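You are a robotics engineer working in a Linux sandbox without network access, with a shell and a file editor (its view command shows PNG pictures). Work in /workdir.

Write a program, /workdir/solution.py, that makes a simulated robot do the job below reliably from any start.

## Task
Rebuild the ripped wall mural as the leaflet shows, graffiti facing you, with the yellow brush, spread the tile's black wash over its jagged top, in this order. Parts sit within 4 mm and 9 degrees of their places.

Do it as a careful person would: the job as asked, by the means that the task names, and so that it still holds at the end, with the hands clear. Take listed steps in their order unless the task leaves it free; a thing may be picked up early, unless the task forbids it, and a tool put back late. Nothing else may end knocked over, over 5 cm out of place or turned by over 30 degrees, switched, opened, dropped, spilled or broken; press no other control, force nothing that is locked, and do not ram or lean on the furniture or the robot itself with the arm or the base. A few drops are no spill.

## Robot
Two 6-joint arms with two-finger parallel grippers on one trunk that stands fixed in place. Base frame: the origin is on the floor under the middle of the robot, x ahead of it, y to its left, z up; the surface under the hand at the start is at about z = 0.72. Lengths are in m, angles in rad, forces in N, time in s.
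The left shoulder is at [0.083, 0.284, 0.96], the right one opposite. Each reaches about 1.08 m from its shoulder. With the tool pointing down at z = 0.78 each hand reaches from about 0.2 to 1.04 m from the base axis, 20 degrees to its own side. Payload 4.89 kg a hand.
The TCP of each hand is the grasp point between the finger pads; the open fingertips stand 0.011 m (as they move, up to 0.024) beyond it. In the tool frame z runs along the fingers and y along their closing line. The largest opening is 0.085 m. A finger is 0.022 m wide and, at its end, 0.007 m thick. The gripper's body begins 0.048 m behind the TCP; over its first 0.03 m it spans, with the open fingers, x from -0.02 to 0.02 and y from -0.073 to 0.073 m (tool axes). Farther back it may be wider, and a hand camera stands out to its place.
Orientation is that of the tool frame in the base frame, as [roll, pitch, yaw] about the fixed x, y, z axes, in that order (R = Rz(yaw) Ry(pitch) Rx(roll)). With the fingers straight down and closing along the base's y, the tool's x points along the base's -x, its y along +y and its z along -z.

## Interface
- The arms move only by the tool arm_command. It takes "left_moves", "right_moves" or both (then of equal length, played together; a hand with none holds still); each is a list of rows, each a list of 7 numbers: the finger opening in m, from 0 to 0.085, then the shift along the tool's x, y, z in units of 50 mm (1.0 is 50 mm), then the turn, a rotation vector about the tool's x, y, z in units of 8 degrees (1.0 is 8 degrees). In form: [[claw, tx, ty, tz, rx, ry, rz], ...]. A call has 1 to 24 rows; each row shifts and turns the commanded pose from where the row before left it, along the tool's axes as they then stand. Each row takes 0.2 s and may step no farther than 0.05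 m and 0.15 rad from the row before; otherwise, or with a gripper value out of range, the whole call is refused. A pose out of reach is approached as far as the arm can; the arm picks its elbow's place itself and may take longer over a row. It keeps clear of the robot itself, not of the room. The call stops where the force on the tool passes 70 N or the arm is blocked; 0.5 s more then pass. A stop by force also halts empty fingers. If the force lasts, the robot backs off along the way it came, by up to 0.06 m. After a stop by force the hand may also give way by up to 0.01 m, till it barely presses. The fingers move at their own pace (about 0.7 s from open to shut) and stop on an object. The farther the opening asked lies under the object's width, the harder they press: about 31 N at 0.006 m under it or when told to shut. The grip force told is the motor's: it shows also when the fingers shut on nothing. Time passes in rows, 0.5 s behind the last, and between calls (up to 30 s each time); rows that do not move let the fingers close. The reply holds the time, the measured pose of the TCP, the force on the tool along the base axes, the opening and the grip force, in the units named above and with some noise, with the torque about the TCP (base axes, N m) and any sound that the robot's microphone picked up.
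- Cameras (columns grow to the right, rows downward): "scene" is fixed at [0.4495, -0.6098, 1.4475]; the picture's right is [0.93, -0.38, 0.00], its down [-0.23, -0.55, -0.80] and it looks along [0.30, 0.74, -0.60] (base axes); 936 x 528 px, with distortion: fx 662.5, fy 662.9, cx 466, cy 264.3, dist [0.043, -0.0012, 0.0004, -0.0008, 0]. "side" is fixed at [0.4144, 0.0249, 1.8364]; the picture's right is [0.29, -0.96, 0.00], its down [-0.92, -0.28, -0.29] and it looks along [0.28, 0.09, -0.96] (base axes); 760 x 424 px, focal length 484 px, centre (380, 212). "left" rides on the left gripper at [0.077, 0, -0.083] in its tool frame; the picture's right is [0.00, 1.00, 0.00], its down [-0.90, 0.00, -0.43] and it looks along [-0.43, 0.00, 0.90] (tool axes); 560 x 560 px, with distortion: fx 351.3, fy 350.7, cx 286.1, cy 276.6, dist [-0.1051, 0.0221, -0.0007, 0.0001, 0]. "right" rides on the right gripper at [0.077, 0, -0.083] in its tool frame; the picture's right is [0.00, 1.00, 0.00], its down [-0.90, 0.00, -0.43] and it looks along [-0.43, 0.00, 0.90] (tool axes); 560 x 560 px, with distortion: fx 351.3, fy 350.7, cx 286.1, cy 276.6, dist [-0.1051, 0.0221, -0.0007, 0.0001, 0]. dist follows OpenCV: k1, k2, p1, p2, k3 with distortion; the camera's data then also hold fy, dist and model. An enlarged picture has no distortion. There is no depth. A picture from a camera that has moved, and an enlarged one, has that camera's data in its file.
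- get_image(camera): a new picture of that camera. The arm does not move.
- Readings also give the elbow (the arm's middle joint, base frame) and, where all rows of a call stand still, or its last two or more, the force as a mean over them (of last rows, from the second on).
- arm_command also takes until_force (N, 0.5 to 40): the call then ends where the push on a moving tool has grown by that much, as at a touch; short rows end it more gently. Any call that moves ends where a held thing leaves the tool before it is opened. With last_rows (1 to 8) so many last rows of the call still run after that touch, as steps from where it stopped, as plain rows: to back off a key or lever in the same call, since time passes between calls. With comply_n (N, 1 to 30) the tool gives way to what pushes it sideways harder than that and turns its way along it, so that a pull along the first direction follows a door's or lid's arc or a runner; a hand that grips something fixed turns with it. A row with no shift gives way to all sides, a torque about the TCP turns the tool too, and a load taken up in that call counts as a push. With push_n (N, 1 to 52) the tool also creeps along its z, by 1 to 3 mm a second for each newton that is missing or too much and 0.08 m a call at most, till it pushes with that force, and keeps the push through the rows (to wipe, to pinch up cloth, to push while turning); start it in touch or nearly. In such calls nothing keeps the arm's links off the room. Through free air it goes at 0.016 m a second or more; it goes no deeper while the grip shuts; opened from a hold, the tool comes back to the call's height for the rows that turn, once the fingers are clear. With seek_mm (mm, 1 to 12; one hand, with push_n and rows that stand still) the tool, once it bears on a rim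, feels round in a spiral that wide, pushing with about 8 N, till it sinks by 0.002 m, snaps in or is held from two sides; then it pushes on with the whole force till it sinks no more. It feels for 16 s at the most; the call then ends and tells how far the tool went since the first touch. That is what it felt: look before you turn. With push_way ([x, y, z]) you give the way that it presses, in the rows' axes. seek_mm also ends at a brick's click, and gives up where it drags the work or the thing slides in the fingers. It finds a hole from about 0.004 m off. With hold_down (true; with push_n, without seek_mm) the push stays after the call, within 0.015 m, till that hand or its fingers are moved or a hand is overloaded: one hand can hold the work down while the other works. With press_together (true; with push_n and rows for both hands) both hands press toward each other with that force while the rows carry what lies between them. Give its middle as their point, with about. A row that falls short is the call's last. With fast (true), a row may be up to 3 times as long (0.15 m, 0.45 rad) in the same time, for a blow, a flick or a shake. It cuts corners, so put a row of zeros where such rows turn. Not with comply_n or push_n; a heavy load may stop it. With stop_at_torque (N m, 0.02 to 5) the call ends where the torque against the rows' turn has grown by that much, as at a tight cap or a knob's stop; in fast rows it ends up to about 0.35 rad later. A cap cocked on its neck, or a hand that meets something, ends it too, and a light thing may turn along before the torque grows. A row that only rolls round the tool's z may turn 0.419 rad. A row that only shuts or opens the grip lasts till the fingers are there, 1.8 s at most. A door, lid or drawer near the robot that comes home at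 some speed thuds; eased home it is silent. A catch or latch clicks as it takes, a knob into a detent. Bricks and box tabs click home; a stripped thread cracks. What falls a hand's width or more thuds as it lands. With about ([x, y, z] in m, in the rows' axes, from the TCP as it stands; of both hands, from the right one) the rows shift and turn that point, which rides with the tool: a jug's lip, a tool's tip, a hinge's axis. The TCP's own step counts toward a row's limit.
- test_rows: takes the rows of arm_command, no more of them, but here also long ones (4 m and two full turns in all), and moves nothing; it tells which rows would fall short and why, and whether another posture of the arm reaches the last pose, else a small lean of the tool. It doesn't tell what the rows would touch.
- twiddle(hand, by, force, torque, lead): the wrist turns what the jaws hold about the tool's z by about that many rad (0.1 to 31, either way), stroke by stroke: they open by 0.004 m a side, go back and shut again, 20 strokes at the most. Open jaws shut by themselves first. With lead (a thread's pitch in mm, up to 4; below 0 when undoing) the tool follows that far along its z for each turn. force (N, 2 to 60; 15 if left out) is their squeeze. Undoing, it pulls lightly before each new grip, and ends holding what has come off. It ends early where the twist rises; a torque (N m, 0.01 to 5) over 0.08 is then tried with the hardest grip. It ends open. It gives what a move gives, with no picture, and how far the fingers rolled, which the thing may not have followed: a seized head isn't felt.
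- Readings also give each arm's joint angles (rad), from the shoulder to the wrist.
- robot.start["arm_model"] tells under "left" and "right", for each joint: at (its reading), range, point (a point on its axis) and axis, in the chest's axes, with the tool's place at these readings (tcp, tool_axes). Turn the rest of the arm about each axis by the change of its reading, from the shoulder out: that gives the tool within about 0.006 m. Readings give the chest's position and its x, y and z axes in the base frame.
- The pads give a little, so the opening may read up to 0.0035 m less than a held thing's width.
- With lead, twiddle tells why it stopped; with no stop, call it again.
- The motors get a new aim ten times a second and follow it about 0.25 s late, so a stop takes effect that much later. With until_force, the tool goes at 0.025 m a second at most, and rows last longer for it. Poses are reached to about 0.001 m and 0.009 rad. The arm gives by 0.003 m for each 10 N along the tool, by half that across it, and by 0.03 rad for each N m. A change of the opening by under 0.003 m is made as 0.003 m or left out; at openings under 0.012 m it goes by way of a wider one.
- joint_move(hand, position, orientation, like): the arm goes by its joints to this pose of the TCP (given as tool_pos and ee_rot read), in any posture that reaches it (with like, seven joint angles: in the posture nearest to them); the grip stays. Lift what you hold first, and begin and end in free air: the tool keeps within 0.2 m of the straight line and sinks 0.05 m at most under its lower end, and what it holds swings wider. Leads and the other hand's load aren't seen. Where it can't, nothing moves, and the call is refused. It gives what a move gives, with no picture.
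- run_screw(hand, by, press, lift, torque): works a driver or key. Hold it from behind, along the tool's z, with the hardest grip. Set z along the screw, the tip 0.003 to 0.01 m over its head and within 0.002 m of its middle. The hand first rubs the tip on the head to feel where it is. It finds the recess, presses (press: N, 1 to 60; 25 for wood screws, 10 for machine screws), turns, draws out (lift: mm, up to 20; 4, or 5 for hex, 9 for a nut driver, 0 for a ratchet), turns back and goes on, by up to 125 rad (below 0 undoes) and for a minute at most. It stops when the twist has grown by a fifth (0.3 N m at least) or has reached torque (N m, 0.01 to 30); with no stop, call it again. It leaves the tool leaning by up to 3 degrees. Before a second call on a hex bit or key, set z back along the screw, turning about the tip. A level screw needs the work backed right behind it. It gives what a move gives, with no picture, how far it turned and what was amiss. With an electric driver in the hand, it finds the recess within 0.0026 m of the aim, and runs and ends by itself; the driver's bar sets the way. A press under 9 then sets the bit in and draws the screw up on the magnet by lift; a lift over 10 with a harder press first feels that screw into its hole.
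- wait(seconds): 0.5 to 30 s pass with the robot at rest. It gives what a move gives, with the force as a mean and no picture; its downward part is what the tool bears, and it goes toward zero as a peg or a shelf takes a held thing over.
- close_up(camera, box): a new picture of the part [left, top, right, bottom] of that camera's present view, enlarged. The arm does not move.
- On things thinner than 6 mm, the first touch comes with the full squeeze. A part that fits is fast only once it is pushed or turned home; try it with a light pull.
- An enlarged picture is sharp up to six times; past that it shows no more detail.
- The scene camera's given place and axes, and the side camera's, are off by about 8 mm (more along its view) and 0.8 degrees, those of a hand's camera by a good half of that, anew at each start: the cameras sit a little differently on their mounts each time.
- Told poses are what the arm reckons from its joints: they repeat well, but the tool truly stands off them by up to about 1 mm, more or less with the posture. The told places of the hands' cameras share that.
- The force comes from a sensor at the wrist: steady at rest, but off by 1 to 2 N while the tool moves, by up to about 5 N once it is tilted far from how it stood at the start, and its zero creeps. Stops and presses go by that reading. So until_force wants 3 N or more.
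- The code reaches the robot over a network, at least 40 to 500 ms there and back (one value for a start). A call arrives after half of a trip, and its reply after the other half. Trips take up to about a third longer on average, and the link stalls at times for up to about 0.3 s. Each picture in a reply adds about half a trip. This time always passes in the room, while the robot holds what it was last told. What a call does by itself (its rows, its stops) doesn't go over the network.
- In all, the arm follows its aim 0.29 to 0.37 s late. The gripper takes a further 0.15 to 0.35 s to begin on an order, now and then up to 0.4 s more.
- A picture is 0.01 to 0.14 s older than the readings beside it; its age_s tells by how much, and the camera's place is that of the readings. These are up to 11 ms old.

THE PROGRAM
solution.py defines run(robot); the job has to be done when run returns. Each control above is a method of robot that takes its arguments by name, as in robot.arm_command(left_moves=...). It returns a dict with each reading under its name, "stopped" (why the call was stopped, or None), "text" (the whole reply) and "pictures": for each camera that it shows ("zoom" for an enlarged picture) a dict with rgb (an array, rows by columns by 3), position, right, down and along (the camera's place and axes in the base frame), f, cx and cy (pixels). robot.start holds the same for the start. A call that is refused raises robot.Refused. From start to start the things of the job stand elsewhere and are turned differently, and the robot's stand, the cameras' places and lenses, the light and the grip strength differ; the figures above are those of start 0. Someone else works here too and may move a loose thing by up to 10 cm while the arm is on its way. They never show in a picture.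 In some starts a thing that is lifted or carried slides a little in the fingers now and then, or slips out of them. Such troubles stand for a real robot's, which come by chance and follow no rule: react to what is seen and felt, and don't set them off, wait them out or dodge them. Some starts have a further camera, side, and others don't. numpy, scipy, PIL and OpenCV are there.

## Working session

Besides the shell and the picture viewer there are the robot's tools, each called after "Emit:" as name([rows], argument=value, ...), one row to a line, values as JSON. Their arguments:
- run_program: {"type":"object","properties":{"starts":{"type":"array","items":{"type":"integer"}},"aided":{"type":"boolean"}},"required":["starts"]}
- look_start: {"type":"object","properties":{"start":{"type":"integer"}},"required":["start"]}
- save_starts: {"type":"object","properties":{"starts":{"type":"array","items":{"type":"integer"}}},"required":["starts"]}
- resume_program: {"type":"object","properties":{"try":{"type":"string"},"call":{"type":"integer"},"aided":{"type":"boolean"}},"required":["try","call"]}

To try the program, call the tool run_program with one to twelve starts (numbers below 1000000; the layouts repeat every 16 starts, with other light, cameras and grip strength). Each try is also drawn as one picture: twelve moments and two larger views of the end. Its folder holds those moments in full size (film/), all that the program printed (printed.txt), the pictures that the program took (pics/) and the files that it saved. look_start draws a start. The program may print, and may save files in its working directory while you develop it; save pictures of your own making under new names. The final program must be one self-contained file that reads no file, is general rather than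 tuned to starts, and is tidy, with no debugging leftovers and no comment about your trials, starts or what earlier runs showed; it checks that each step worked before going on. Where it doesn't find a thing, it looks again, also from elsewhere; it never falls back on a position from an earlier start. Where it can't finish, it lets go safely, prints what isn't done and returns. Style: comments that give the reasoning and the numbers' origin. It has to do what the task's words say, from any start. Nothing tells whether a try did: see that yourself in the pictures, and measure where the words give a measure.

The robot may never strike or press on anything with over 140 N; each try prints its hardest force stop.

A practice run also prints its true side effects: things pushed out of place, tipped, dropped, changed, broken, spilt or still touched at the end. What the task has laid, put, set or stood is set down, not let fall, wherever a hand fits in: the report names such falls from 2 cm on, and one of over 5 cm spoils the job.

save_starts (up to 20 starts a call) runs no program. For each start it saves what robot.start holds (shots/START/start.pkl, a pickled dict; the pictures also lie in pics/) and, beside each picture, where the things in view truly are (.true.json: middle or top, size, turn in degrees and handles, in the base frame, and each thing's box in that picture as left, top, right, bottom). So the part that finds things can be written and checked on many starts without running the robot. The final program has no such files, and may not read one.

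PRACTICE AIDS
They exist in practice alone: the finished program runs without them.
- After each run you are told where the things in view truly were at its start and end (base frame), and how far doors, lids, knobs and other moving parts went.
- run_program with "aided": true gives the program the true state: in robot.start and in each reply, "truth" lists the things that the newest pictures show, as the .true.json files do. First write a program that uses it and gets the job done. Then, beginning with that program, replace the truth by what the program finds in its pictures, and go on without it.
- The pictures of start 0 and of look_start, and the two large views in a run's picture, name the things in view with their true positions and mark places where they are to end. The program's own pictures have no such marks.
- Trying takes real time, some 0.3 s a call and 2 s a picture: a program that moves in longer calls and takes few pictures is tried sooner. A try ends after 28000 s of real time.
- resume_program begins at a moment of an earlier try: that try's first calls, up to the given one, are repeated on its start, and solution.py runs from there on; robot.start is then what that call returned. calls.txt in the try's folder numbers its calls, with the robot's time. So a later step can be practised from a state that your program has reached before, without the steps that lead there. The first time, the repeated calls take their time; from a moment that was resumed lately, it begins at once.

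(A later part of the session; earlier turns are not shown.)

```bash
cd /workdir; cat dev/p3_view.py
```

```text
# ---------------------------------------------------------------- pictures

# The hand camera's axes (right, down, along) and place in the tool frame, as the interface gives them.
MOUNT = frame(np.array([[0, 1, 0], [-0.9029, 0, -0.4299], [-0.4299, 0, 0.9029]]).T, (0.077, 0, -0.083))
# Light multiplies colours, so they are kept as logarithms: brightness, warmth (red over blue), and tint
# (green over both others), which hardly changes between lamp light and daylight.
CHANNELS = np.array([[1 / 3, 1, -1], [1 / 3, 0, 2], [1 / 3, -1, -1]], np.float32)


class View:
    """An enlarged (hence undistorted) picture from a hand camera."""

    def __init__(self, picture, hand):
        self.f = picture['f']
        # The interface counts pixels from the picture's corner, arrays from the first pixel's middle.
        self.centre = np.array([picture['cx'], picture['cy']]) - 0.5
        axes = np.array([picture[k] for k in ('right', 'down', 'along')]).T
        self.told = frame(Rotation.from_matrix(axes).as_matrix(), picture['position'])
        self.hand = hand
        # Blur and an offset of 6 grey levels keep the grain of dark parts down.
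        self.image = np.log(blur(np.asarray(picture['rgb'], np.float32), 1) + 6) @ CHANNELS
        hidden = np.zeros(self.image.shape[:2], np.uint8)
        for box in finger_boxes(hand.width):
            cv2.fillConvexPoly(hidden, self.hull(Box(hand.pose @ box.pose, box.half)), 1)
        self.image[hidden > 0] = np.nan

    @property
    def pose(self):
        return self.told @ self.hand.mount_error

    @property
    def eye(self):
        return self.pose[:3, 3]

    def project(self, points):
        local = apply(inv(self.pose), points)
        return local[..., :2] / np.maximum(local[..., 2:], 0.01) * self.f + self.centre

    def hull(self, box):
        return cv2.convexHull(self.project(corners(box)).round().astype(np.int32))

    def at_height(self, pixels, z):
        plane = (np.asarray(pixels, float) - self.centre) / self.f
        rays = np.concatenate([plane, np.ones_like(plane[..., :1])], -1) @ self.pose[:3, :3].T
        return self.eye + rays * (z - self.eye[2]) / rays[..., 2:]

    def sample(self, points, image=None):
        """The picture's values at a 2-d array of points; NaN outside it and behind the fingers."""
        pixels = self.project(points).astype(np.float32)
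        return cv2.remap(self.image if image is None else image, pixels, None, cv2.INTER_LINEAR,
                         borderMode=cv2.BORDER_CONSTANT, borderValue=(np.nan,) * 3)


def blur(image, sigma):
    return cv2.GaussianBlur(image, (0, 0), sigma)


def grid(xs, ys, z):
    """Points on a level plane, as an array of rows (y) by columns (x)."""
    x, y = np.meshgrid(xs, ys)
    return np.stack([x, y, np.broadcast_to(z, x.shape)], -1)


def known_mean(values, axis=0, empty=0.0):
    """Mean of the values that are not NaN."""
    count = np.isfinite(values).sum(axis)
    return np.where(count, np.nansum(values, axis) / np.maximum(count, 1), empty)


def edge_strength(step):
    """0 to 1 for the change of colour (last axis) across 2 mm, going outward from a top face.

    Tops catch the light, so they are mostly brighter than what lies around; a step the other way counts
    little. Shadows' soft rims stay under 0.1, tops' edges reach 0.3 to 1."""
    size = np.maximum(-step[..., 0], 0.4 * step[..., 0]) ** 2 + 0.25 * (step[..., 1:] ** 2).sum(-1)
    return size / (size + 0.15 ** 2)


CELL = 2 * MM


def rectangles(views, area, size, z, play=3 * MM):
    """Level rectangles of this size (give or take `play` at each end) and height, the clearest first,
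    as (score, pose). The area is ((x from, x to), (y from, y to))."""
    xs, ys = (np.arange(a, b, CELL) for a, b in area)
    turns = np.arange(0, 180, 7.5)
    plans = [v.sample(grid(xs, ys, z), blur(v.image, 0.4 * CELL * v.f / (v.eye[2] - z))) for v in views]
    slopes = np.array([[cv2.Sobel(p, -1, *way) / 5 for way in ((1, 0), (0, 1))] for p in plans if np.isfinite(p).any()])
    if not len(slopes):
        return []
    # How well each cell shows an edge that faces each of 48 ways.
    facing = [known_mean(edge_strength(slopes[:, 0] * np.float32(np.cos(a)) + slopes[:, 1] * np.float32(np.sin(a))),
                         empty=0.25).astype(np.float32) for a in np.r_[turns, turns + 180] * DEG]
    scores = []
    for i, turn in enumerate(turns):
        sides = []
        for k in range(4):
            normal = (turn + 90 * k) * DEG
            out, along = np.array([np.cos(normal), np.sin(normal)]), np.array([-np.sin(normal), np.cos(normal)])
            edge = facing[(i + 12 * k) % 48]
            line = sum(shifted(edge, along * t * size[1 - k % 2] / CELL) for t in np.linspace(-0.4, 0.4, 7)) / 7
            slack = np.linspace(-1, 1, 3) * CELL / 2 if k % 2 else np.linspace(-play, play, 5)
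            sides.append(np.max([shifted(line, out * (size[k % 2] / 2 + s) / CELL) for s in slack], 0))
        scores.append(np.prod(sides, 0) ** 0.25)  # all four sides have to be there
    best, which = np.max(scores, 0), np.argmax(scores, 0)
    peaks = np.argwhere((best == cv2.dilate(best, np.ones((11, 11), np.uint8))) & (best > 0.2))
    found = [(best[r, c], flat(xs[c], ys[r], z, turns[which[r, c]] * DEG)) for r, c in peaks]
    return sorted(found, key=lambda f: -f[0])


def shifted(image, by):
    return cv2.warpAffine(image, np.array([[1, 0, -by[0]], [0, 1, -by[1]]]), image.shape[::-1])


Outline = namedtuple('Outline', 'points normals weights')


def trace(corners_in_turn, step=2.5 * MM, weight=1.0):
    """Points along a closed line that runs anticlockwise as seen from above, with their outward normals."""
    points, normals = [], []
    for a, b in zip(corners_in_turn, np.roll(corners_in_turn, -1, 0)):
        n = max(1, round(norm(b - a) / step))
        points += [a + (b - a) * (i + 0.5) / n for i in range(n)]
        normals += [np.cross(b - a, UP) / norm((b - a)[:2])] * n
    return Outline(np.array(points), np.array(normals), np.full(len(points), weight))


def oblong(length, width):
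    return trace(np.array([(-1, -1, 0), (1, -1, 0), (1, 1, 0), (-1, 1, 0)]) * (length / 2, width / 2, 0), length / 30)


def settle(views, outline, pose, reaches=(6, 3, 1.5, 1.5)):
    """Shift and turn an outline about the vertical till it lies on the edges in the views.

    Returns the pose and, from 0 to 1, how much of the outline has an edge under it."""
    for reach in reaches:
        points, normals = apply(pose, outline.points), outline.normals @ pose[:3, :3].T
        across = np.arange(-reach - 0.5, reach + 0.6, 0.25) * MM
        lines = points[:, None] + normals[:, None] * across[:, None]
        colours = np.array([v.sample(lines) for v in views])
        steps, across = colours[:, :, 4:] - colours[:, :, :-4], across[2:-2]
        seen = np.isfinite(steps).all((2, 3))
        if seen.sum() < len(points) / 3:
            return pose, 0.0
        # Of the steps along each line, prefer the sharp and the near.
        strength = edge_strength(1.5 * np.nan_to_num(steps))
        pull = strength ** 2 * np.sqrt(norm(np.nan_to_num(steps), axis=-1)) * np.exp(-(across / (reach * MM)) ** 2)
        pick = pull.argmax(-1)
        offset = across[pick].ravel()
        strength = np.take_along_axis(strength, pick[..., None], -1)[..., 0]
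        lever = np.cross(points - pose[:3, 3], normals)[:, 2]
        rows = np.tile(np.c_[normals[:, :2], lever / 0.02], (len(views), 1))
        weight, change = (strength * seen * outline.weights).ravel(), np.zeros(3)
        for _ in range(4):
            w = weight / (1 + ((offset - rows @ change) / (0.4 * reach * MM)) ** 2)
            change = np.linalg.solve(rows.T @ (rows * w[:, None]) + 0.5 * np.eye(3), rows.T @ (w * offset))
        pose = frame(at=pose[:3, 3] + (*change[:2], 0)) @ frame((0, 0, change[2] / 0.02)) @ frame(pose[:3, :3])
    near = np.exp(-((offset - rows @ change) / (1.2 * MM)) ** 2)
    return pose, float(weight @ near / (seen * outline.weights).sum())


def screws_in(view, base, reach):
    """(number, pixel) of the plate's screws that show within `reach` of where they are expected."""
    step = 0.25 * MM
    span = np.arange(-reach - 8 * MM, reach + 8 * MM, step)
    radius = np.hypot(*np.meshgrid(*[np.arange(-30, 31) * step] * 2))
    head, ring = (m.astype(np.float32) / m.sum() for m in (radius < 3.5 * MM, (radius > 5 * MM) & (radius < 7.5 * MM)))
    found = []
    for i, screw in enumerate(apply(base, SCREWS)):
        points = screw + grid(span, span, 0)
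        warmth = view.sample(points)[..., 1]
        # Steel is grey and the wood around it warm: their warmth differs by 0.4 and more.
        around = cv2.filter2D(np.nan_to_num(warmth), -1, ring)
        contrast = (around - cv2.filter2D(np.nan_to_num(warmth, nan=3), -1, head))[30:-30, 30:-30]
        r, c = np.unravel_index(contrast.argmax(), contrast.shape)
        drop = around[r + 30, c + 30] - warmth[r:r + 61, c:c + 61]
        if contrast[r, c] < 0.2 or not np.isfinite(drop).all():
            continue
        grey = np.clip(drop / contrast[r, c] * 2 - 0.5, 0, 1)
        inside = grey * (radius < 5.5 * MM)
        if 0.75 < inside.sum() * step ** 2 / (np.pi * (4 * MM) ** 2) < 1.25 and grey[radius > 5.5 * MM].mean() < 0.06:
            found.append((i, view.project(np.tensordot(inside, points[r:r + 61, c:c + 61], 2) / inside.sum())))
    return found


def adjust(base, sightings, hands):
    """Fit the plate's place and each camera's seat on its mount to the screws seen: (view, number, pixel).

    The interface puts a camera within about 5 mm and half a degree of its told place; that holds the fit
    where the views don't. A screw is placed to about 0.3 mm, the arm's own error included."""
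    def misfit(x):
        for hand, error in zip(hands, x[3:].reshape(-1, 6)):
            hand.mount_error = frame(error[3:] * 0.5 * DEG, error[:3] * 5 * MM)
        screws = apply(base @ flat(*x[:2] * MM, 0, x[2] * DEG), SCREWS)
        off = np.array([v.at_height(pixel, screws[i, 2]) - screws[i] for v, i, pixel in sightings])
        return np.r_[off[:, :2].ravel() / (0.3 * MM), x[3:]]

    fit = least_squares(misfit, np.zeros(3 + 6 * len(hands)), loss='soft_l1', f_scale=2)
    typical = np.median(np.abs(misfit(fit.x)[:2 * len(sightings)])) * 0.3 * MM
    return base @ flat(*fit.x[:2] * MM, 0, fit.x[2] * DEG), typical
```

```bash
cd /workdir; cat dev/p4_hand.py
```

```text
# ---------------------------------------------------------------- arms

def finger_reach(opening):
    """How far the fingertips stand beyond the TCP: the fingers swing on 57 mm links, which takes
    them from the given 11 mm (open) to 24 mm (shut)."""
    return 11 * MM + 57 * MM * (np.sqrt(1 - (opening / 2 / (57 * MM) - 0.093) ** 2) - 0.758)


def finger_boxes(opening):
    """The fingers, their links and the palm in the tool frame: sizes from the interface, and from pictures
    of the gripper where it gives none."""
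    tip, y = finger_reach(opening), opening / 2
    spans = [((-0.020, 0.020), (-0.073, 0.073), (-0.078, -0.048))]
    for side in (-1, 1):
        spans += [((-0.011, 0.011), (side * y, side * (y + 0.011)), (tip - 0.038, tip)),
                  ((-0.018, 0.018), (side * y, side * (y + 0.033)), (-0.048, tip - 0.036))]
    return [span_box(np.eye(4), *span) for span in spans]


WRIST_BOXES = [span_box(np.eye(4), *span) for span in (
    ((-0.040, 0.040), (-0.045, 0.045), (-0.190, -0.078)),  # the gripper's body
    ((0.057, 0.099), (-0.020, 0.020), (-0.125, -0.073)),  # the camera
    ((0.040, 0.085), (-0.012, 0.012), (-0.160, -0.110)))]  # its bracket


class Hand:
    """One arm: what it reaches, how it moves and what its camera sees."""

    SLACK = 5 * MM  # reach kept in hand, so that the elbow never locks straight
    ROLL = 2.98  # the last joint ends at 3.054 rad

    def __init__(self, robot, side):
        self.robot, self.side = robot, side
        self.mount_error = np.eye(4)
        self.opening = 0.085
        self.load = None  # Box in the tool frame
        self.note(robot.start)
        self.aim = self.pose
        self.lens = robot.start['pictures'][side]
        # Link lengths from the arm's model. Shoulder, elbow and first wrist joint turn in one upright
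        # plane; the wrist centre lies a fixed way beside it.
        model = robot.start['arm_model'][side]
        points = np.array(model['point']) + robot.start['chest position']
        across, link = np.array(model['axis'][1]), np.array(model['axis'][5])
        self.root = points[0]
        wrist = points[5] + link * (link @ (points[6] - points[5]))
        self.beside = (wrist - self.root) @ across
        self.link = norm(wrist - points[5])
        self.tool_length = norm(np.array(model['tcp']) + robot.start['chest position'] - wrist)
        self.span = sum(norm(np.cross(points[j] - points[i], across)) for i, j in ((1, 3), (3, 4)))

    def note(self, reply):
        self.reply = reply
        turn = Rotation.from_euler('xyz', reply[self.side + '_ee_rot']).as_matrix()
        self.pose = frame(turn, reply[self.side + '_tool_pos'])
        self.width = reply[self.side + '_gripper_width']
        self.force = np.array(reply[self.side + '_contact_force'])

    # -- reach and clearance

    def posture(self, poses):
        """For N tool poses: spare reach, the last joint's angle, and the frames (x ahead, y across)
        of the forearm's end and of the wrist centre."""
        z = poses[:, :3, 2]
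        wrist = poses[:, :3, 3] - self.tool_length * z
        out = wrist - self.root
        bearing = (np.arctan2(out[:, 1], out[:, 0])
                   - np.arcsin(np.clip(self.beside / norm(out[:, :2], axis=1), -1, 1)))
        across = np.stack([-np.sin(bearing), np.cos(bearing), 0 * bearing], 1)
        link = np.cross(z, across)
        sine = norm(link, axis=1)
        link /= sine[:, None]
        forearm = wrist - self.link * link - self.beside * across
        # A tool within 25 degrees of the wrist's axis is next to the singular posture.
        slack = np.where(sine > 0.42, self.span - norm(forearm - self.root, axis=1), -1)
        roll = np.arctan2((poses[:, :3, 1] * link).sum(1), -(poses[:, :3, 0] * link).sum(1))
        frames = np.tile(np.eye(4), (len(poses), 2, 1, 1))
        frames[:, :, :3, :3] = np.stack([link, across, np.cross(link, across)], 2)[:, None]
        frames[:, 0, :3, 3], frames[:, 1, :3, 3] = forearm, wrist
        return slack, roll, frames

    def reaches(self, poses):
        slack, roll, _ = self.posture(poses)
        return (slack >= self.SLACK) & (np.abs(roll) <= self.ROLL)

    def clearance(self, poses, obstacles, opening, load=None):
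        parts = finger_boxes(opening) + WRIST_BOXES + ([load] if load else [])
        joints = self.posture(poses)[2]
        joints[:, 1, :3, 3] -= joints[:, 1, :3, 0] * self.link / 2
        placed = np.concatenate([poses[:, None] @ np.array([b.pose for b in parts]), joints], 1)
        halves = [b.half for b in parts] + [(0.045, 0.058, 0.045), (0.105, 0.06, 0.06)]  # wrist housings
        return box_gaps(placed, np.array(halves), obstacles)

    def pulled_in(self, poses):
        """The poses, each drawn towards the shoulder as far as it lies out of reach."""
        for _ in range(4):
            lack = np.clip(self.SLACK - self.posture(poses)[0], 0, 0.05)
            inward = (self.root - poses[:, :3, 3]) * (1, 1, 0)
            poses = moved(poses, inward * (1.1 * lack / norm(inward, axis=1))[:, None])
        return poses

    def route(self, goal, obstacles):
        """The lowest way to the goal that keeps the arm and its load clear, or None."""
        start = self.aim
        grip = self.width if self.load else self.opening
        ends = np.array([start, goal])
        tight = self.clearance(ends, obstacles, grip, self.load) - MM
        level = ends[:, 2, 3].max()
        for back, rise, turns in product((0, 0.12), (None, 0, 0.05, 0.1, 0.16), (0, -1, 1)):
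            a, b = (moved(p, UP * (0 if rise is None else level + rise - p[2, 3])) for p in ends)
            middle = blend(a, b, turns, least=20 if back else 1)
            middle[:, 0, 3] -= back * np.sin(np.arange(1, len(middle) + 1) / len(middle) * np.pi)
            way = self.pulled_in(np.concatenate([[start], blend(start, a), middle, blend(b, goal)]))
            slack, roll, _ = self.posture(way)
            if slack.min() < 0 or np.abs(np.unwrap(roll)).max() > self.ROLL + 0.05:
                continue
            # 14 mm covers the corners that the arm cuts. Only right above a tight start or goal is less allowed.
            aside = norm(way[:, None, :2, 3] - ends[:, :2, 3], axis=2)
            needed = np.minimum(14 * MM, (tight + 0.3 * aside).min(1))
            if (self.clearance(way, obstacles, grip, self.load) >= needed).all():
                return way[1:]
        return None

    # -- motion

    def play(self, poses, **options):
        """Run through the poses, one a row; True if nothing stopped the arm.

        The arm drops steps under half a millimetre or a quarter degree but remembers them, so rows
        are counted from the pose last asked for, not from the one measured."""
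        for first in range(0, len(poses), 24):
            rows, before = [], self.aim
            for pose in poses[first:first + 24]:
                step, before = inv(before) @ pose, pose
                rows.append([float(v) for v in (self.opening, *step[:3, 3] / 0.05,
                                                *rotvec(step[:3, :3]) / (8 * DEG))])
            self.note(self.robot.arm_command(**{self.side + '_moves': rows}, **options))
            off = inv(before) @ self.pose
            # The arm follows about two rows late, and a stop leaves its attitude as it was asked for.
            askew = norm(rotvec(off[:3, :3])) > 0.025 + norm(rotvec(step[:3, :3])) / 4
            if self.reply['stopped'] or askew or norm(off[:3, 3]) > 8 * MM + norm(step[:3, 3]) / 4:
                self.aim = self.pose if askew else frame(before[:3, :3], self.pose[:3, 3])
                return False
            self.aim = before
        return True

    def travel(self, goal, obstacles):
        self.aim = frame(self.aim[:3, :3], self.pose[:3, 3])
        way = self.route(goal, obstacles)
        if way is None:
            raise Trouble(f'the {self.side} hand has no clear way')
        # Keep of the finely checked way only as many poses as the rows' limits need.
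        kept = [self.aim]
        for pose, following in zip(way, way[1:]):
            step = inv(kept[-1]) @ following
            if norm(step[:3, 3]) > 0.042 or norm(rotvec(step[:3, :3])) > 0.145:
                kept.append(pose)
        if not self.play(kept[1:] + [way[-1]] * 3):  # two still rows let it settle
            raise Trouble(f'the {self.side} hand was stopped on its way')

    def slide(self, by, step=0.015, **options):
        """Move straight, without turning, to where the tool is now plus `by`."""
        n = int(np.ceil(max(norm(by) / step, 1e-9)))
        self.aim = frame(self.aim[:3, :3], self.pose[:3, 3])
        return self.play([moved(self.aim, np.multiply(by, i / n)) for i in range(1, n + 1)], **options)

    def grip(self, opening):
        self.opening = opening
        self.play([self.aim])

    # -- looking

    def look(self, target, size):
        """A close-up that takes in `size` metres around the target, as far as the camera's field allows."""
        local = apply(inv(self.pose @ MOUNT @ self.mount_error), target)
        plane = local[:2] / local[2]
        k1, k2 = self.lens.get('dist', (0, 0))[:2]
        pixel = (plane * (1 + k1 * (plane @ plane) + k2 * (plane @ plane) ** 2) * self.lens['f']
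                 + (self.lens['cx'], self.lens['cy']))
        full = np.array(self.lens['rgb'].shape[1::-1])
        half = np.clip(size / 2 / local[2] * self.lens['f'], full.min() / 12, full.min() / 2)
        pixel = np.clip(pixel, half, full - half)
        reply = self.robot.close_up(camera=self.side, box=[float(v) for v in (*pixel - half, *pixel + half)])
        return View(reply['pictures']['zoom'], self)

    def viewpoints(self, eye, targets, obstacles):
        """Tool poses that put the camera at `eye` with the targets in sight, the handiest first."""
        poses = moved(ATTITUDES, eye - ATTITUDES[:, :3, :3] @ MOUNT[:3, 3])
        local = (np.asarray(targets) - eye) @ (poses[:, :3, :3] @ MOUNT[:3, :3])
        x, y = (local[..., :2] / np.maximum(local[..., 2:], 1e-3)).transpose(2, 0, 1)
        # The field ends 0.75 focal lengths off its axis; the fingers come in from 0.12 below it.
        poses = poses[((np.abs(x) < 0.72) & (y > -0.72) & (y < 0.12)).all(1) & self.reaches(poses)]
        if len(poses):
            poses = poses[self.clearance(poses, obstacles, self.opening) > 15 * MM]
        roll = self.posture(np.concatenate([[self.aim], poses]))[1]
        return poses[np.argsort(np.abs(roll[1:] - roll[0]) + 4 * np.arccos(np.clip(-poses[:, 2, 2], -1, 1)))]


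# Attitudes tried for looking: every 15 degrees of yaw, upright or leaning in one of eight directions.
ATTITUDES = np.array([frame(lean * DEG * np.array([np.cos(way), np.sin(way), 0])) @ frame((0, 0, yaw)) @ DOWN
                      for yaw in np.arange(-180, 180, 15) * DEG for lean in (0, 10, 20, 30, 45)
                      for way in np.arange(8 if lean else 1) * np.pi / 4])
```

```bash
cd /workdir; cat dev/truthjob.py
```

```text
import json
TN={'blue':'blue wall piece','green':'green wall piece','red':'red wall piece','purple':'purple wall piece','yellow':'yellow wall piece','small':'small wall piece','top':'jagged wall top'}
TOFF={'blue':1.4,'green':-2,'red':-.4,'purple':0,'yellow':-.5,'small':-1,'top':1.4}
class Spy:
    def __init__(s,r): s.r=r; s.start=r.start; s.Refused=r.Refused; s.n=0; s.truth={}; s.log=[]; s.calls=[]; s.tag=''; s.take(r.start); s.t=0
    def take(s,rep):
        for t in rep.get('truth') or []: s.truth[t['name']]=t
    def __getattr__(s,k):
        def f(**kw):
            rep=getattr(s.r,k)(**kw); s.n+=1; s.take(rep); s.t=rep.get('t',s.t)
            s.calls.append(dict(n=s.n,k=k,kw=kw,rep={a:(np.array(b).tolist() if not isinstance(b,(str,type(None),dict)) else b) for a,b in rep.items() if a not in ('pictures','truth','arm_model')}))
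            if k=='close_up': s.log.append(dict(n=s.n,tag=s.tag,hand=kw['camera'],truth=rep.get('truth')))
            if rep.get('stopped') and 'as was asked' not in rep['stopped']: print('   STOP',s.n,rep['stopped'])
            return rep
        return f

Grasp = namedtuple('Grasp', 'tool cost')
OPEN = 52*MM
def grasps(piece):
    out=[]
    long=piece.ends[1]-piece.ends[0]>0.06
    for side,lean,x,depth in product((0,np.pi),np.arange(-40,41,10)*DEG,np.arange(-30,31,6)*MM if long else (0,),np.arange(-2,15,2)*MM):
        z=piece.top_at(x+np.linspace(-11,11,5)*MM).mean()-depth
        if z-11*MM*(np.cos(lean)+abs(np.sin(lean)))<3*MM: continue
        tool=frame((0,0,side),(x,0,z))@DOWN@frame((0,lean,0))@frame(at=(0,0,11*MM-finger_reach(THICK)))
        out.append((tool,abs(lean)/(30*DEG)*(1 if lean>0 else 2)+abs(x)/0.025+(14*MM-depth)/0.01))
    return np.array([o[0] for o in out]),np.array([o[1] for o in out])

class Job:
    def __init__(s,robot):
        s.robot=robot; s.hands=[Hand(robot,'left'),Hand(robot,'right')]; s.placed=[]; s.where={}; s.G={p.name:grasps(p) for p in PIECES}
    def true_pose(s,p):
        t=s.robot.truth[TN[p.name]]
        return flat(*t['centre'][:2],t['centre'][2]-t['size'][2]/2,t['yaw']*DEG+(np.pi if p.name=='top' else 0))@frame(at=(-TOFF[p.name]*MM,0,0))
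    def refresh(s):
        T=s.robot.truth
        for p in PIECES:
            if TN[p.name] in T and p not in s.placed:
                new=s.true_pose(p)
                if p.name in s.where and norm(new[:3,3]-s.where[p.name][:3,3])>0.004 and getattr(s,'held',None) is not p: print('   MOVED',p.name,s.robot.tag,np.round(s.where[p.name][:3,3],3),round(heading(s.where[p.name])/DEG),'->',T[TN[p.name]]['centre'],T[TN[p.name]]['yaw'],T[TN[p.name]]['tilt'])
                s.where[p.name]=new
        t=T['wash tile']['centre']; s.base=flat(round((t[0]+.17)/.01)*.01,round((t[1]+.27)/.01)*.01,0.74,-np.pi/2)
    def obstacles(s,but=None):
        T=s.robot.truth; B=s.base
        o=[span_box(B,(-2,2),(-0.275,1),(-0.1,-0.02)),span_box(B,(-0.8,-0.61),(-1,1),(-0.1,1)),span_box(B,(-0.117,0.117),(-0.044,0.044),(-0.02,0)),span_box(B,(0.395,0.9),(-0.148,0.072),(-0.02,-0.005)),span_box(B,(0.407,0.9),(-0.14,-0.08),(-0.02,0.036)),span_box(B,(0.412,0.9),(0,0.06),(-0.02,0.048))]
        o+=[span_box(B,(r[0]-.002,r[0]+.002),(-.002,.002),(0,r[2])) for r in RODS]
        for p in PIECES:
            if p is not but and p.name in s.where: o.append(p.box(B@frame(at=p.seat) if p in s.placed else s.where[p.name]))
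        for n in ('yellow brush','brush rest','wash tile'):
            if n in T: o.append(Box(flat(*T[n]['centre'],T[n]['yaw']*DEG),np.array(T[n]['size'])/2))
        if 'leaflet' in T and T['leaflet']['centre'][1]>B[1,3]-0.25:
            t=T['leaflet']; o.append(Box(flat(*t['centre'],t['yaw']*DEG)@frame((-36*DEG,0,0)),np.array([0.21,0.003,0.163])))
        else: o.append(Box(B@frame(at=(0,0.25,0.113))@frame((-36*DEG,0,0)),np.array([0.19,0.003,0.163])))
        return o
    def look(s,h,tag,target,size):
        s.robot.tag=tag; v=h.look(target,size); s.robot.log[-1]['tool']=h.pose.tolist(); s.robot.log[-1]['width']=h.width; s.refresh(); return v
    def park(s,h):
        goal=moved(DOWN,(0.42,0.42 if h.side=='left' else -0.5,1.08))
        if norm(h.pose[:3,3]-goal[:3,3])>0.01: h.travel(goal,s.obstacles())
    def use(s,h):
        for o in s.hands:
            if o is not h: s.park(o)
    def view(s,eye,target,size,tag,hands=None):
        pts=np.array(target)+np.array([(1,0,0),(-1,0,0),(0,1,0),(0,-1,0)])*size*0.4
        for h in hands or (s.hands if target[1]>s.base[1,3]-0.14 else s.hands[::-1]):
            for pose in h.viewpoints(np.array(eye),pts,s.obstacles())[:3]:
                s.use(h)
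                if h.route(pose,s.obstacles()) is not None:
                    h.travel(pose,s.obstacles()); return s.look(h,tag,target,size)
        print('   no view',tag)
    def lifts(s,tools):
        z=tools[:,:3,2]
        return [np.tile(UP*0.07,(len(tools),1)),z/z[:,2:]*0.07]
    def pick_costs(s,h,p,pose,obst):
        tools=pose@s.G[p.name][0]; best=np.full(len(tools),np.inf); lift=np.zeros((len(tools),3))
        for k,up in enumerate(s.lifts(tools)):
            i=np.nonzero(h.reaches(tools)&h.reaches(moved(tools,up))&~np.isfinite(best))[0]
            if not len(i): continue
            gap=np.min([h.clearance(moved(tools[i],up[i]*u),obst[1:],OPEN) for u in (0,0.3,0.65,1)]+[h.clearance(tools[i],obst[:1],THICK)*4],0)
            best[i]=np.where(gap>2*MM,np.maximum(0,10*MM-gap)/0.004+0.3*k,np.inf); lift[i]=up[i]
        return best,lift
    def place_costs(s,h,p):
        tools=s.base@frame(at=p.seat)@s.G[p.name][0]; rise=s.rise(p); obst=s.obstacles(p); cost=np.full(len(tools),np.inf)
        i=np.nonzero(h.reaches(tools)&h.reaches(moved(tools,UP*(rise+0.012))))[0]
        if len(i):
            gap=np.min([h.clearance(moved(tools[i],UP*u),obst,w) for u in (0,0.015,0.04) for w in (THICK,OPEN)],0)
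            cost[i]=np.where(gap>1.9*MM,np.maximum(0,5*MM-gap)/0.01,np.inf)
        return cost
    def rise(s,p):
        return max(r[2] for r in RODS if p.ends[0]-0.008<r[0]-p.seat[0]<p.ends[1]+0.008)-p.seat[2]
    def plan(s,p):
        obst=s.obstacles(p); G,c0=s.G[p.name]; place={h:s.place_costs(h,p) for h in s.hands}; pick={h:s.pick_costs(h,p,s.where[p.name],obst) for h in s.hands}
        h=min(s.hands,key=lambda h:(c0+pick[h][0]+place[h]).min()); c=c0+pick[h][0]+place[h]; i=c.argmin()
        if c[i]<5: return h,G[i],pick[h][1][i],None,c[i]
        direct=(h,G[i],pick[h][1][i],None,c[i])
        h=min(s.hands,key=lambda h:(c0+pick[h][0]).min()); c=c0+pick[h][0]; i=c.argmin()
        if not np.isfinite(c[i]): raise Trouble('no grasp for '+p.name)
        spots=[s.base@flat(x,y,-0.02,a*DEG) for x in np.arange(-0.2,0.25,0.04) for y in (-0.1,-0.13,-0.16,-0.2) for a in (0,-30,30,90,-90)]
        spots.sort(key=lambda q:norm(q[:3,3]-s.where[p.name][:3,3])+0.05*abs(wrap(heading(q)-heading(s.base))))
        for q in spots:
            b=p.box(q); tool=np.array([q@G[i],moved(q@G[i],UP*0.07)])
            if box_gaps(b.pose[None,None],b.half[None],obst[1:])[0]<0.022 or not h.reaches(tool).all() or h.clearance(tool,obst[1:],OPEN).min()<0.01: continue
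            if min((c0+s.pick_costs(o,p,q,obst)[0]+place[o]).min() for o in s.hands)<min(4.5,direct[4]): return h,G[i],pick[h][1][i],q,c[i]
        if np.isfinite(direct[4]): return direct
        raise Trouble('no spot for '+p.name)
    def slip(s,h,p,held,tag):
        mid=apply(h.pose@held,(0,0,p.height*0.7)); s.look(h,tag+' '+p.name,mid,p.ends[1]-p.ends[0]+0.03)
        t=s.robot.truth[TN[p.name]]; want=h.pose@held@frame(at=(TOFF[p.name]*MM,0,p.height/2))
        d=want[:3,:3].T@(t['centre']-want[:3,3])*1000
        if norm(d)>2.4 or t['tilt']>1: print('   SLIDE',tag,p.name,np.round(d,1),'tilt',t['tilt'],'w',h.width,'call',s.robot.n)
        return d
    def build(s,p):
        for attempt in range(5):
            h,g,lift,spot,cost=s.plan(p); s.use(h); pose=s.where[p.name]
            if spot is not None or attempt: print(p.name,h.side,'cost %.1f'%cost,'at',np.round(g[:3,3]*1000),'lean %.0f'%(np.arcsin(g[2,0])/DEG),'spot',None if spot is None else np.round(spot[:2,3],3),'t',s.robot.t)
            h.opening=OPEN; h.travel(moved(pose@g,lift),s.obstacles())
            mid=apply(pose,(0,0,p.height*0.7)); size=p.ends[1]-p.ends[0]+0.04
            s.look(h,'hover '+p.name,mid,size)
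            if norm(s.where[p.name][:3,3]-pose[:3,3])>0.003: continue
            h.slide(-lift*0.45); ok=h.slide((pose@g)[:3,3]-h.pose[:3,3],0.005,until_force=6)
            s.look(h,'down '+p.name,mid,size)
            if not ok or norm(s.where[p.name][:3,3]-pose[:3,3])>0.003: print('   descent',ok); h.slide(lift); continue
            h.grip(0.04); h.grip(0.0305); s.held=p
            held=inv(h.pose)@pose; held=frame(inv(g)[:3,:3],held[:3,3]*(1,0,1))
            s.slip(h,p,held,'shut'); h.load=p.box(held)
            try:
                if not h.slide(lift): raise Trouble('lift')
                s.slip(h,p,held,'lifted')
                goal=moved(spot,UP*0.07) if spot is not None else s.base@frame(at=p.seat+UP*(s.rise(p)+0.012))
                h.travel(goal@inv(held),s.obstacles(p))
                d=s.slip(h,p,held,'carried')
                if h.width<0.0325: raise Trouble('lost')
            except Trouble as e:
                print('   TROUBLE',p.name,e,h.width,h.pose[:3,3],'from',np.round(pose[:3,3],3),round(heading(pose)/DEG),[l for l in h.reply['text'].split('\n') if 'heard' in l]); h.load=None
                if h.width>0.0325: raise
                h.opening=0.085; h.slide(UP*0.05); s.robot.wait(seconds=1); s.look(h,'lost '+p.name,h.pose[:3,3]-UP*0.2,0.5); s.view((*h.pose[:2,3]-(0.08,0),1.15),(*h.pose[:2,3],0.74),0.35,'lost2 '+p.name); print('   now',s.robot.truth[TN[p.name]]); s.held=None
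                if s.robot.truth[TN[p.name]]['tilt']>3 or s.where[p.name][2,3]>0.725: raise
                continue
            if norm(d)>1.8: held=held@frame(at=d*(1,0,1)*MM)
            if spot is not None:
                h.slide(-UP*0.055); h.slide(-UP*0.02,0.002,until_force=4); h.grip(OPEN); h.load=None; h.slide(UP*0.07); s.look(h,'staged '+p.name,spot[:3,3],size); s.held=None
                continue
            seat=s.base@frame(at=p.seat)
            def to(dx,dy,z): return apply(seat,(dx*MM,dy*MM,z))-(h.pose@held)[:3,3]
            rods=np.interp(p.mouths[:,0]+p.seat[0],RODS[:,0],RODS[:,2])-p.seat[2]-p.mouths[:,2]
            for dx,dy in [(0,0),(1.3,0),(-1.3,0),(0,1.2),(0,-1.2),(1.3,1.2),(-1.3,1.2),(1.3,-1.2),(-1.3,-1.2),(2.6,0),(-2.6,0),(3.9,0),(-3.9,0)]:
                h.slide(to(dx,dy,rods.max()+0.004),0.002)
                ok=h.slide(to(dx,dy,rods.min()-0.007),0.0015,until_force=6)
                if not ok or dx or dy: print('   try',dx,dy,ok,'z %.1f'%(1000*apply(inv(seat),(h.pose@held)[:3,3])[2]),np.round(rods*1000),h.force)
                if ok: break
                h.slide(UP*(to(0,0,rods.max()+0.003)[2]))
            else: raise Trouble('no entry')
            ok=h.slide(UP*to(0,0,0.004)[2],0.005,until_force=10); f=h.force
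            if ok: ok=h.slide(UP*to(0,0,-0.004)[2],0.001,until_force=5)
            if ok or abs(apply(inv(seat),(h.pose@held)[:3,3])[2])>0.0015: print('   seated',not ok,np.round(1000*apply(inv(seat),(h.pose@held)[:3,3]),1),f,h.force)
            s.slip(h,p,held,'seated')
            h.grip(OPEN); h.load=None; s.placed.append(p); s.held=None
            h.slide(UP*(s.rise(p)+0.012)); s.look(h,'placed '+p.name,apply(seat,(0,0,0.03)),0.2)
            return
        raise Trouble('attempts')
    def work(s):
        L,R=s.hands; s.robot.get_image(camera='scene'); s.park_first()
        s.view((0.62,0.15,1.2),(0.8,0.12,0.74),0.4,'wide0',[L]); s.look(L,'wide',(0.85,0.12,0.74),0.9)
        B=s.base
        for y in (-0.33,-0.11,0.11,0.3):
            for x in ((-0.2,-0.02) if y in (-0.33,0.11) else (-0.02,-0.2)):
                s.view(apply(B,(-min(y,0.28),x,0.41)),apply(B,(-y*1.15,x*1.3+0.14,0.02)),0.38,'survey')
        for h in (R,L):
            sg=1 if h is R else -1
            for e in ((0.12*sg,-0.12,0.3),(0.16*sg,0.02,0.33),(0.0,-0.15,0.3),(0.03*sg,-0.03,0.38)):
                s.view(apply(B,e),apply(B,(0,0,0.01)),0.29,'cal',[h])
        for p in PIECES:
            if INSPECT:
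                q=s.where[p.name]; mid=apply(q,(0,0,p.height*0.7)); size=p.ends[1]-p.ends[0]+0.05
                for k,e in enumerate(((0,0,0.3),(0,-0.13,0.24),(0,0.13,0.24))): s.view(apply(q,e),mid,size,f'insp{k} '+p.name)
        for n,size in (('yellow brush',0.24),('wash tile',0.16)):
            c=np.array(s.robot.truth[n]['centre']); s.view(c+(0,0,0.36),c,size,n); s.view(c+(0.08,0.05,0.33),c,size,n)
        for p in PIECES: s.build(p)
        s.view(apply(B,(0.08,-0.33,0.2)),apply(B,(0,0,0.07)),0.21,'wall',[R,L])
        s.view(apply(B,(0,-0.02,0.38)),apply(B,(0,0,0.1)),0.21,'walltop',[L])
    def park_first(s):
        if 'wash tile' not in s.robot.truth: s.robot.truth['wash tile']=dict(centre=[0.65,-0.2,0.724],size=[.096,.096,.008],yaw=0)
        s.refresh(); s.park(s.hands[1]); s.robot.get_image(camera='right');s.robot.get_image(camera='scene'); s.refresh()
INSPECT=True
def run(robot):
    r=Spy(robot)
    try: Job(r).work()
    except Trouble as e: print('FAILED',e,r.n,r.tag)
    finally: json.dump(r.log,open('log.json','w')); json.dump(r.calls,open('calls.json','w'),default=str)
```

```bash
cd /workdir; cat dev/data.py dev/env.py dev/t_cal.py dev/show.py dev/ex_paint.py dev/mont.py; ls runs; ls pics | head -50; cat runs/012_start0/printed.txt | head -30
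```

```text
import json,glob,os,sys,cv2,numpy as np
sys.path.insert(0,'/workdir/dev')
from mont import mont
RUNS={0:'012_start0',1:'012_start1',**{k:f'013_start{k}' for k in (2,3,4,5,7,8)},**{k:f'015_start{k}' for k in (6,9,10,11,12,13,14,15)}}
TN={'blue':'blue wall piece','green':'green wall piece','red':'red wall piece','purple':'purple wall piece','yellow':'yellow wall piece','small':'small wall piece','top':'jagged wall top'}
TOFF={'blue':1.4,'green':-2,'red':-.4,'purple':0,'yellow':-.5,'small':-1,'top':1.4}
def entries(k):
    run='/workdir/runs/'+RUNS.get(k,k)
    L=json.load(open(run+'/log.json')); F=sorted(glob.glob(run+'/pics/*_zoom.png'),key=lambda f:int(os.path.basename(f).split('_')[0]))
    assert len(L)==len(F)
    for e,f in zip(L,F): e['file']=f
    return L
def picture(e):
    p=json.load(open(e['file'][:-3]+'json')); p=dict(p.get('camera_data',p)); p['rgb']=cv2.imread(e['file'])[...,::-1]; return p
import sys,time,pickle,warnings; sys.path.insert(0,'/workdir/dev')
from data import *
for _f in sorted(glob.glob('/workdir/dev/p[0-9]_*.py')): exec(compile(open(_f).read(),_f,'exec'))
class H:
    def __init__(s,side): s.side=side; s.mount_error=np.eye(4)
def hands_of(k):
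    hs={s:H(s) for s in ('left','right')}
    if os.path.exists(f'/workdir/dev/cal/{k}.pkl'):
        c=pickle.load(open(f'/workdir/dev/cal/{k}.pkl','rb'))
        for s in hs: hs[s].mount_error=c[s]
        return hs,c['base']
    return hs,None
def view(e,hs):
    h=hs[e['hand']]; h.pose=np.array(e['tool']); h.width=e['width']; v=View(picture(e),h); v.e=e; return v
def true_base(E):
    t=[t for e in E for t in e['truth'] or [] if t['name']=='wash tile'][0]['centre']
    return flat(round((t[0]+.17)/.01)*.01,round((t[1]+.27)/.01)*.01,0.74,-np.pi/2)
from env import *
os.makedirs('dev/cal',exist_ok=True)
for k in range(16):
    E=entries(k); hs={s:H(s) for s in ('left','right')}; T=true_base(E); t0=time.time()
    v=view(E[1],hs); R=rectangles([v],((0.6,1.0),(-0.15,0.4)),PLATE_SIZE[:2],0.74,4*MM); t1=time.time()
    base,sc=settle([v],oblong(*PLATE_SIZE[:2]),R[0][1]); 
    if base[1,0]>0: base=base@frame((0,0,np.pi))
    d0=(base[:2,3]-T[:2,3])*1000
    V=[view(e,hs) for e in E if e['tag']=='cal']
    S=[(v,i,p) for v in V for i,p in screws_in(v,base,0.018)]
    base,typ=adjust(base,S,list(hs.values())); n1=len(S)
    S=[(v,i,p) for v in V for i,p in screws_in(v,base,0.003)]
    base,typ=adjust(base,S,list(hs.values())); d1=(base[:2,3]-T[:2,3])*1000; n2=len(S)
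    V=[view(e,hs) for e in E if e['tag'].split()[0] in ('cal','survey','wide0','insp0','insp1','insp2','carried','placed','hover')]
    S=[(v,i,p) for v in V for i,p in screws_in(v,base,0.003)]
    base,typ2=adjust(base,S,list(hs.values()))
    print(k,[round(float(r[0]),2) for r in R[:3]],'%.2f'%sc,d0.round(1),n1,n2,'typ %.2f'%(typ*1000),d1.round(1),'|',len(S),'%.2f'%(typ2*1000),((base[:2,3]-T[:2,3])*1000).round(1),'%.2f'%(heading(base)/DEG+90),*[(h.mount_error[:3,3]*1000).round(1) for h in hs.values()],'t %.1f'%(t1-t0))
    pickle.dump(dict(base=base,**{s:h.mount_error for s,h in hs.items()}),open(f'dev/cal/{k}.pkl','wb'))
import sys,json,cv2,glob,os
sys.path.insert(0,'dev')
from mont import mont
run=sys.argv[1]; pat=sys.argv[2].split(',') if len(sys.argv)>2 else ['']
cols=int(sys.argv[3]) if len(sys.argv)>3 else 4; sz=int(sys.argv[4]) if len(sys.argv)>4 else 380
L=json.load(open(run+'/log.json')); F=sorted(glob.glob(run+'/pics/*_zoom.png'))
ims=[];names=[]
for e,f in zip(L,F):
    if any(p in e['tag'] for p in pat):
        ims.append(cv2.imread(f)); names.append(f"{os.path.basename(f)[:3]} {e['hand'][0]} {e['tag']}")
mont(ims[:24],names[:24],'pics/m.png',cols,sz); print(len(ims),len(L),len(F))

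def ori(yaw,tilt): return frame((0,0,yaw))@DOWN@frame((0,tilt,0))
class Job3(Job):
    def work(s):
        L,R=s.hands; h=L; s.robot.get_image(camera='scene'); s.robot.truth['wash tile']=dict(centre=[0.65,-0.2,0.724],size=[.096,.096,.008],yaw=0); s.refresh(); s.placed=list(PIECES); s.where={p.name:s.base for p in PIECES}
        B=s.base; top=PIECES[-1]; seat=B@frame(at=top.seat)
        yaw=-125*DEG; c=np.array([0.642,0.015,0.744]); ex=np.array([np.cos(yaw),np.sin(yaw),0])
        g=ori(yaw+np.pi,42*DEG); g=moved(g,c+0.022*ex-g[:3,2]*0.016)
        h.opening=0.036; h.travel(moved(g,UP*0.07),s.obstacles()); s.look(h,'hover brush',c,0.22)
        h.slide(-UP*0.07,0.005,until_force=6); s.look(h,'down brush',c+0.05*ex,0.15); h.grip(0); print('w',h.width,h.reply['left_grip_force'])
        s.look(h,'shut brush',c+0.07*ex,0.08)
        tip=apply(inv(h.pose),c+0.095*ex)*(1,0,1); h.slide(UP*0.12)
        A=ori(0,-45*DEG)
        def at(p): return moved(A,np.array(p)-A[:3,:3]@tip)
        def now(): return apply(h.pose,tip)
        def dip():
            T=np.array([0.65,-0.2,0.728]); h.travel(at((now()[0],now()[1],0.93)),[]); h.travel(at(T+UP*0.2),[]); h.travel(at(T+UP*0.012),[])
            s.look(h,'before dip',now(),0.07); f=h.force
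            h.slide(-UP*0.025,0.001,until_force=3); print('tile at',np.round(now(),4),f,h.force); h.slide(UP*0.03); s.look(h,'after dip',now(),0.07)
            h.travel(at(T+UP*0.2),[])
        def shot(tag):
            h.travel(at(apply(seat,(-0.1,-0.02,0.09))),[]); s.look(R,tag,apply(seat,(0.02,0,0.04)),0.17)
        def lane(y,x0,x1,force,step):
            h.travel(at(apply(seat,(x0,y,0.075))),[]); h.travel(at(apply(seat,(x0,y,top.top_at(x0)+0.008))),[]); f0=h.force
            h.slide(-UP*0.02,0.001,until_force=3); z0=apply(inv(seat),now()); out=[]
            for a,b in zip(np.linspace(x0,x1,4),np.linspace(x0,x1,4)[1:]):
                h.aim=frame(h.aim[:3,:3],h.pose[:3,3])
                xs=np.linspace(a,b,int(abs(b-a)/step)+1)[1:]
                h.play([moved(h.aim,B[:3,:3]@(x-a,0,top.top_at(x)-top.top_at(a))) for x in xs],push_n=float(max(1,force+f0[2])),push_way=[float(v) for v in -h.aim[2,:3]])
                out.append((np.round(apply(inv(seat),now())*1000,1).tolist(),np.round(h.force-f0,1).tolist(),h.reply['stopped']))
            print('lane',y,'touch',np.round(z0*1000,1),out[-1])
            h.slide(UP*0.03)
        h.travel(at((0.64,0.02,0.93)),[]); dip(); h.travel(at((0.7,0.15,0.93)),[])
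        eye=apply(B,(0.22,-0.03,0.4)); V=R.viewpoints(eye,apply(seat,[(-0.07,0,0.05),(0.1,0,0.05)]),s.obstacles()); V=V[np.argmin(V[:,1,3]+0.3*V[:,1,2]*-1)]
        R.travel(V,s.obstacles()); shot('dry')
        for k,y in enumerate((0,-0.01,0.01,0,-0.01,0.01)):
            lane(y,-0.054,0.057,3,0.002); shot(f'lane{k}')
        for j in range(2):
            s.park(R); dip(); h.travel(at((0.7,0.15,0.93)),[]); R.travel(V,s.obstacles())
            for k,y in enumerate((0,-0.01,0.01)):
                lane(y,-0.054,0.057,3,0.002); shot(f'lane{k+6+3*j}')
        print(s.robot.truth.get('yellow brush'))
def run(robot):
    robot.start['arm_model']=ARM; robot.start['pictures']={k:dict(v,rgb=np.zeros((560,560,3))) for k,v in LENS.items()}
    r=Spy(robot)
    try: Job3(r).work()
    except Trouble as e: print('FAILED',e,r.n,r.tag)
    finally: json.dump(r.log,open('log.json','w')); json.dump(r.calls,open('calls.json','w'),default=str)
import sys,pickle,cv2,numpy as np
def mont(ims,names,out,cols=4,sz=400):
    o=[]
    for im,n in zip(ims,names):
        im=cv2.resize(im,(sz,int(sz*im.shape[0]/im.shape[1])),interpolation=cv2.INTER_AREA).copy()
        cv2.putText(im,str(n),(5,20),0,0.6,(0,255,0),2); o.append(im)
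    h=max(i.shape[0] for i in o); o=[np.pad(i,((0,h-i.shape[0]),(0,0),(0,0))) for i in o]
    while len(o)%cols: o.append(np.zeros_like(o[0]))
    cv2.imwrite(out,np.vstack([np.hstack(o[i:i+cols]) for i in range(0,len(o),cols)]))
if __name__=='__main__':
    L=pickle.load(open(sys.argv[1],'rb'))[int(sys.argv[2]):int(sys.argv[3])]
    mont([l['pic']['rgb'][...,::-1] for l in L],[l['name'] for l in L],sys.argv[4])
002_start0
003_start0
004_start0
005_start0
006_start0
007_start0
008_start0
009_start0
010_start0
010_start1
011_start0
011_start1
012_start0
012_start1
013_start2
013_start3
013_start4
013_start5
013_start7
013_start8
014_start2
014_start5
014_start8
015_start10
015_start11
015_start12
015_start13
015_start14
015_start15
015_start6
015_start9
016_start0
017_start0
a.png
b.png
m.png
m0.png
m1.png
blue left cost 1.6 at [-14.   0.  36.] lean 40 spot None t 70.7
   try 0 0 True z 92.7 [100. 105.] [-2.5 -1.5  2.5]
   seated True [-0.2  0.4  0.2] [-1.9 -1.4  2.4] [-2.1 -1.6  3.3]
green right cost 2.2 at [30.  0. 42.] lean 30 spot None t 109.2
   try 0 0 True z 94.0 [102. 120.] [ 0.4  0.4 -0.6]
   seated True [ 1.  -0.2  0.1] [ 1.2  0.5 -0.5] [0.9 0.4 1. ]
red left cost 0.0 at [-0.  0. 41.] lean -0 spot None t 149.4
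   try 0 0 True z 50.8 [57.] [ 0.2 -0.1  0.8]
   seated True [-0.4 -0.2  0.4] [-0.2  0.1  0.5] [-0.1  0.3  1.2]
purple left cost 0.0 at [-0.  0. 41.] lean -0 spot None t 176.2
   try 0 0 True z 68.0 [76.] [-0.3  0.1  1.1]
   seated True [-0.5  0.1  0.6] [-0.4  0.5  0.6] [-0.2 -0.2  2.1]
yellow left cost 0.0 at [-0.  0. 41.] lean -0 spot None t 206.1
   try 0 0 True z 49.5 [61. 57.] [-0.1 -0.5  0.3]
   seated True [-0.7  0.1  0.7] [-0.5 -0.3  1.4] [0.  0.2 2.1]
small right cost 1.7 at [-4.  0. 30.] lean 20 spot [ 0.72 -0.09] t 246.5
small left cost 0.6 at [-0.  0. 27.] lean -0 spot None t 278.2
   try 0 0 True z 32.6 [40.] [-0.2 -0.3  0.4]
   seated True [0.8 0.6 0. ] [-0.6 -0.6  0.7] [-0.3 -0.8  1.7]
top left cost 0.0 at [ 0. -0. 49.] lean -0 spot None t 304.5
   try 0 0 True z 12.5 [20. 25. 22.] [-0.3 -0.3  0.1]
   seated True [-1.2 -0.5  0.4] [-0.4 -0.4  0.4] [ 0.  -0.7  1.8]
```

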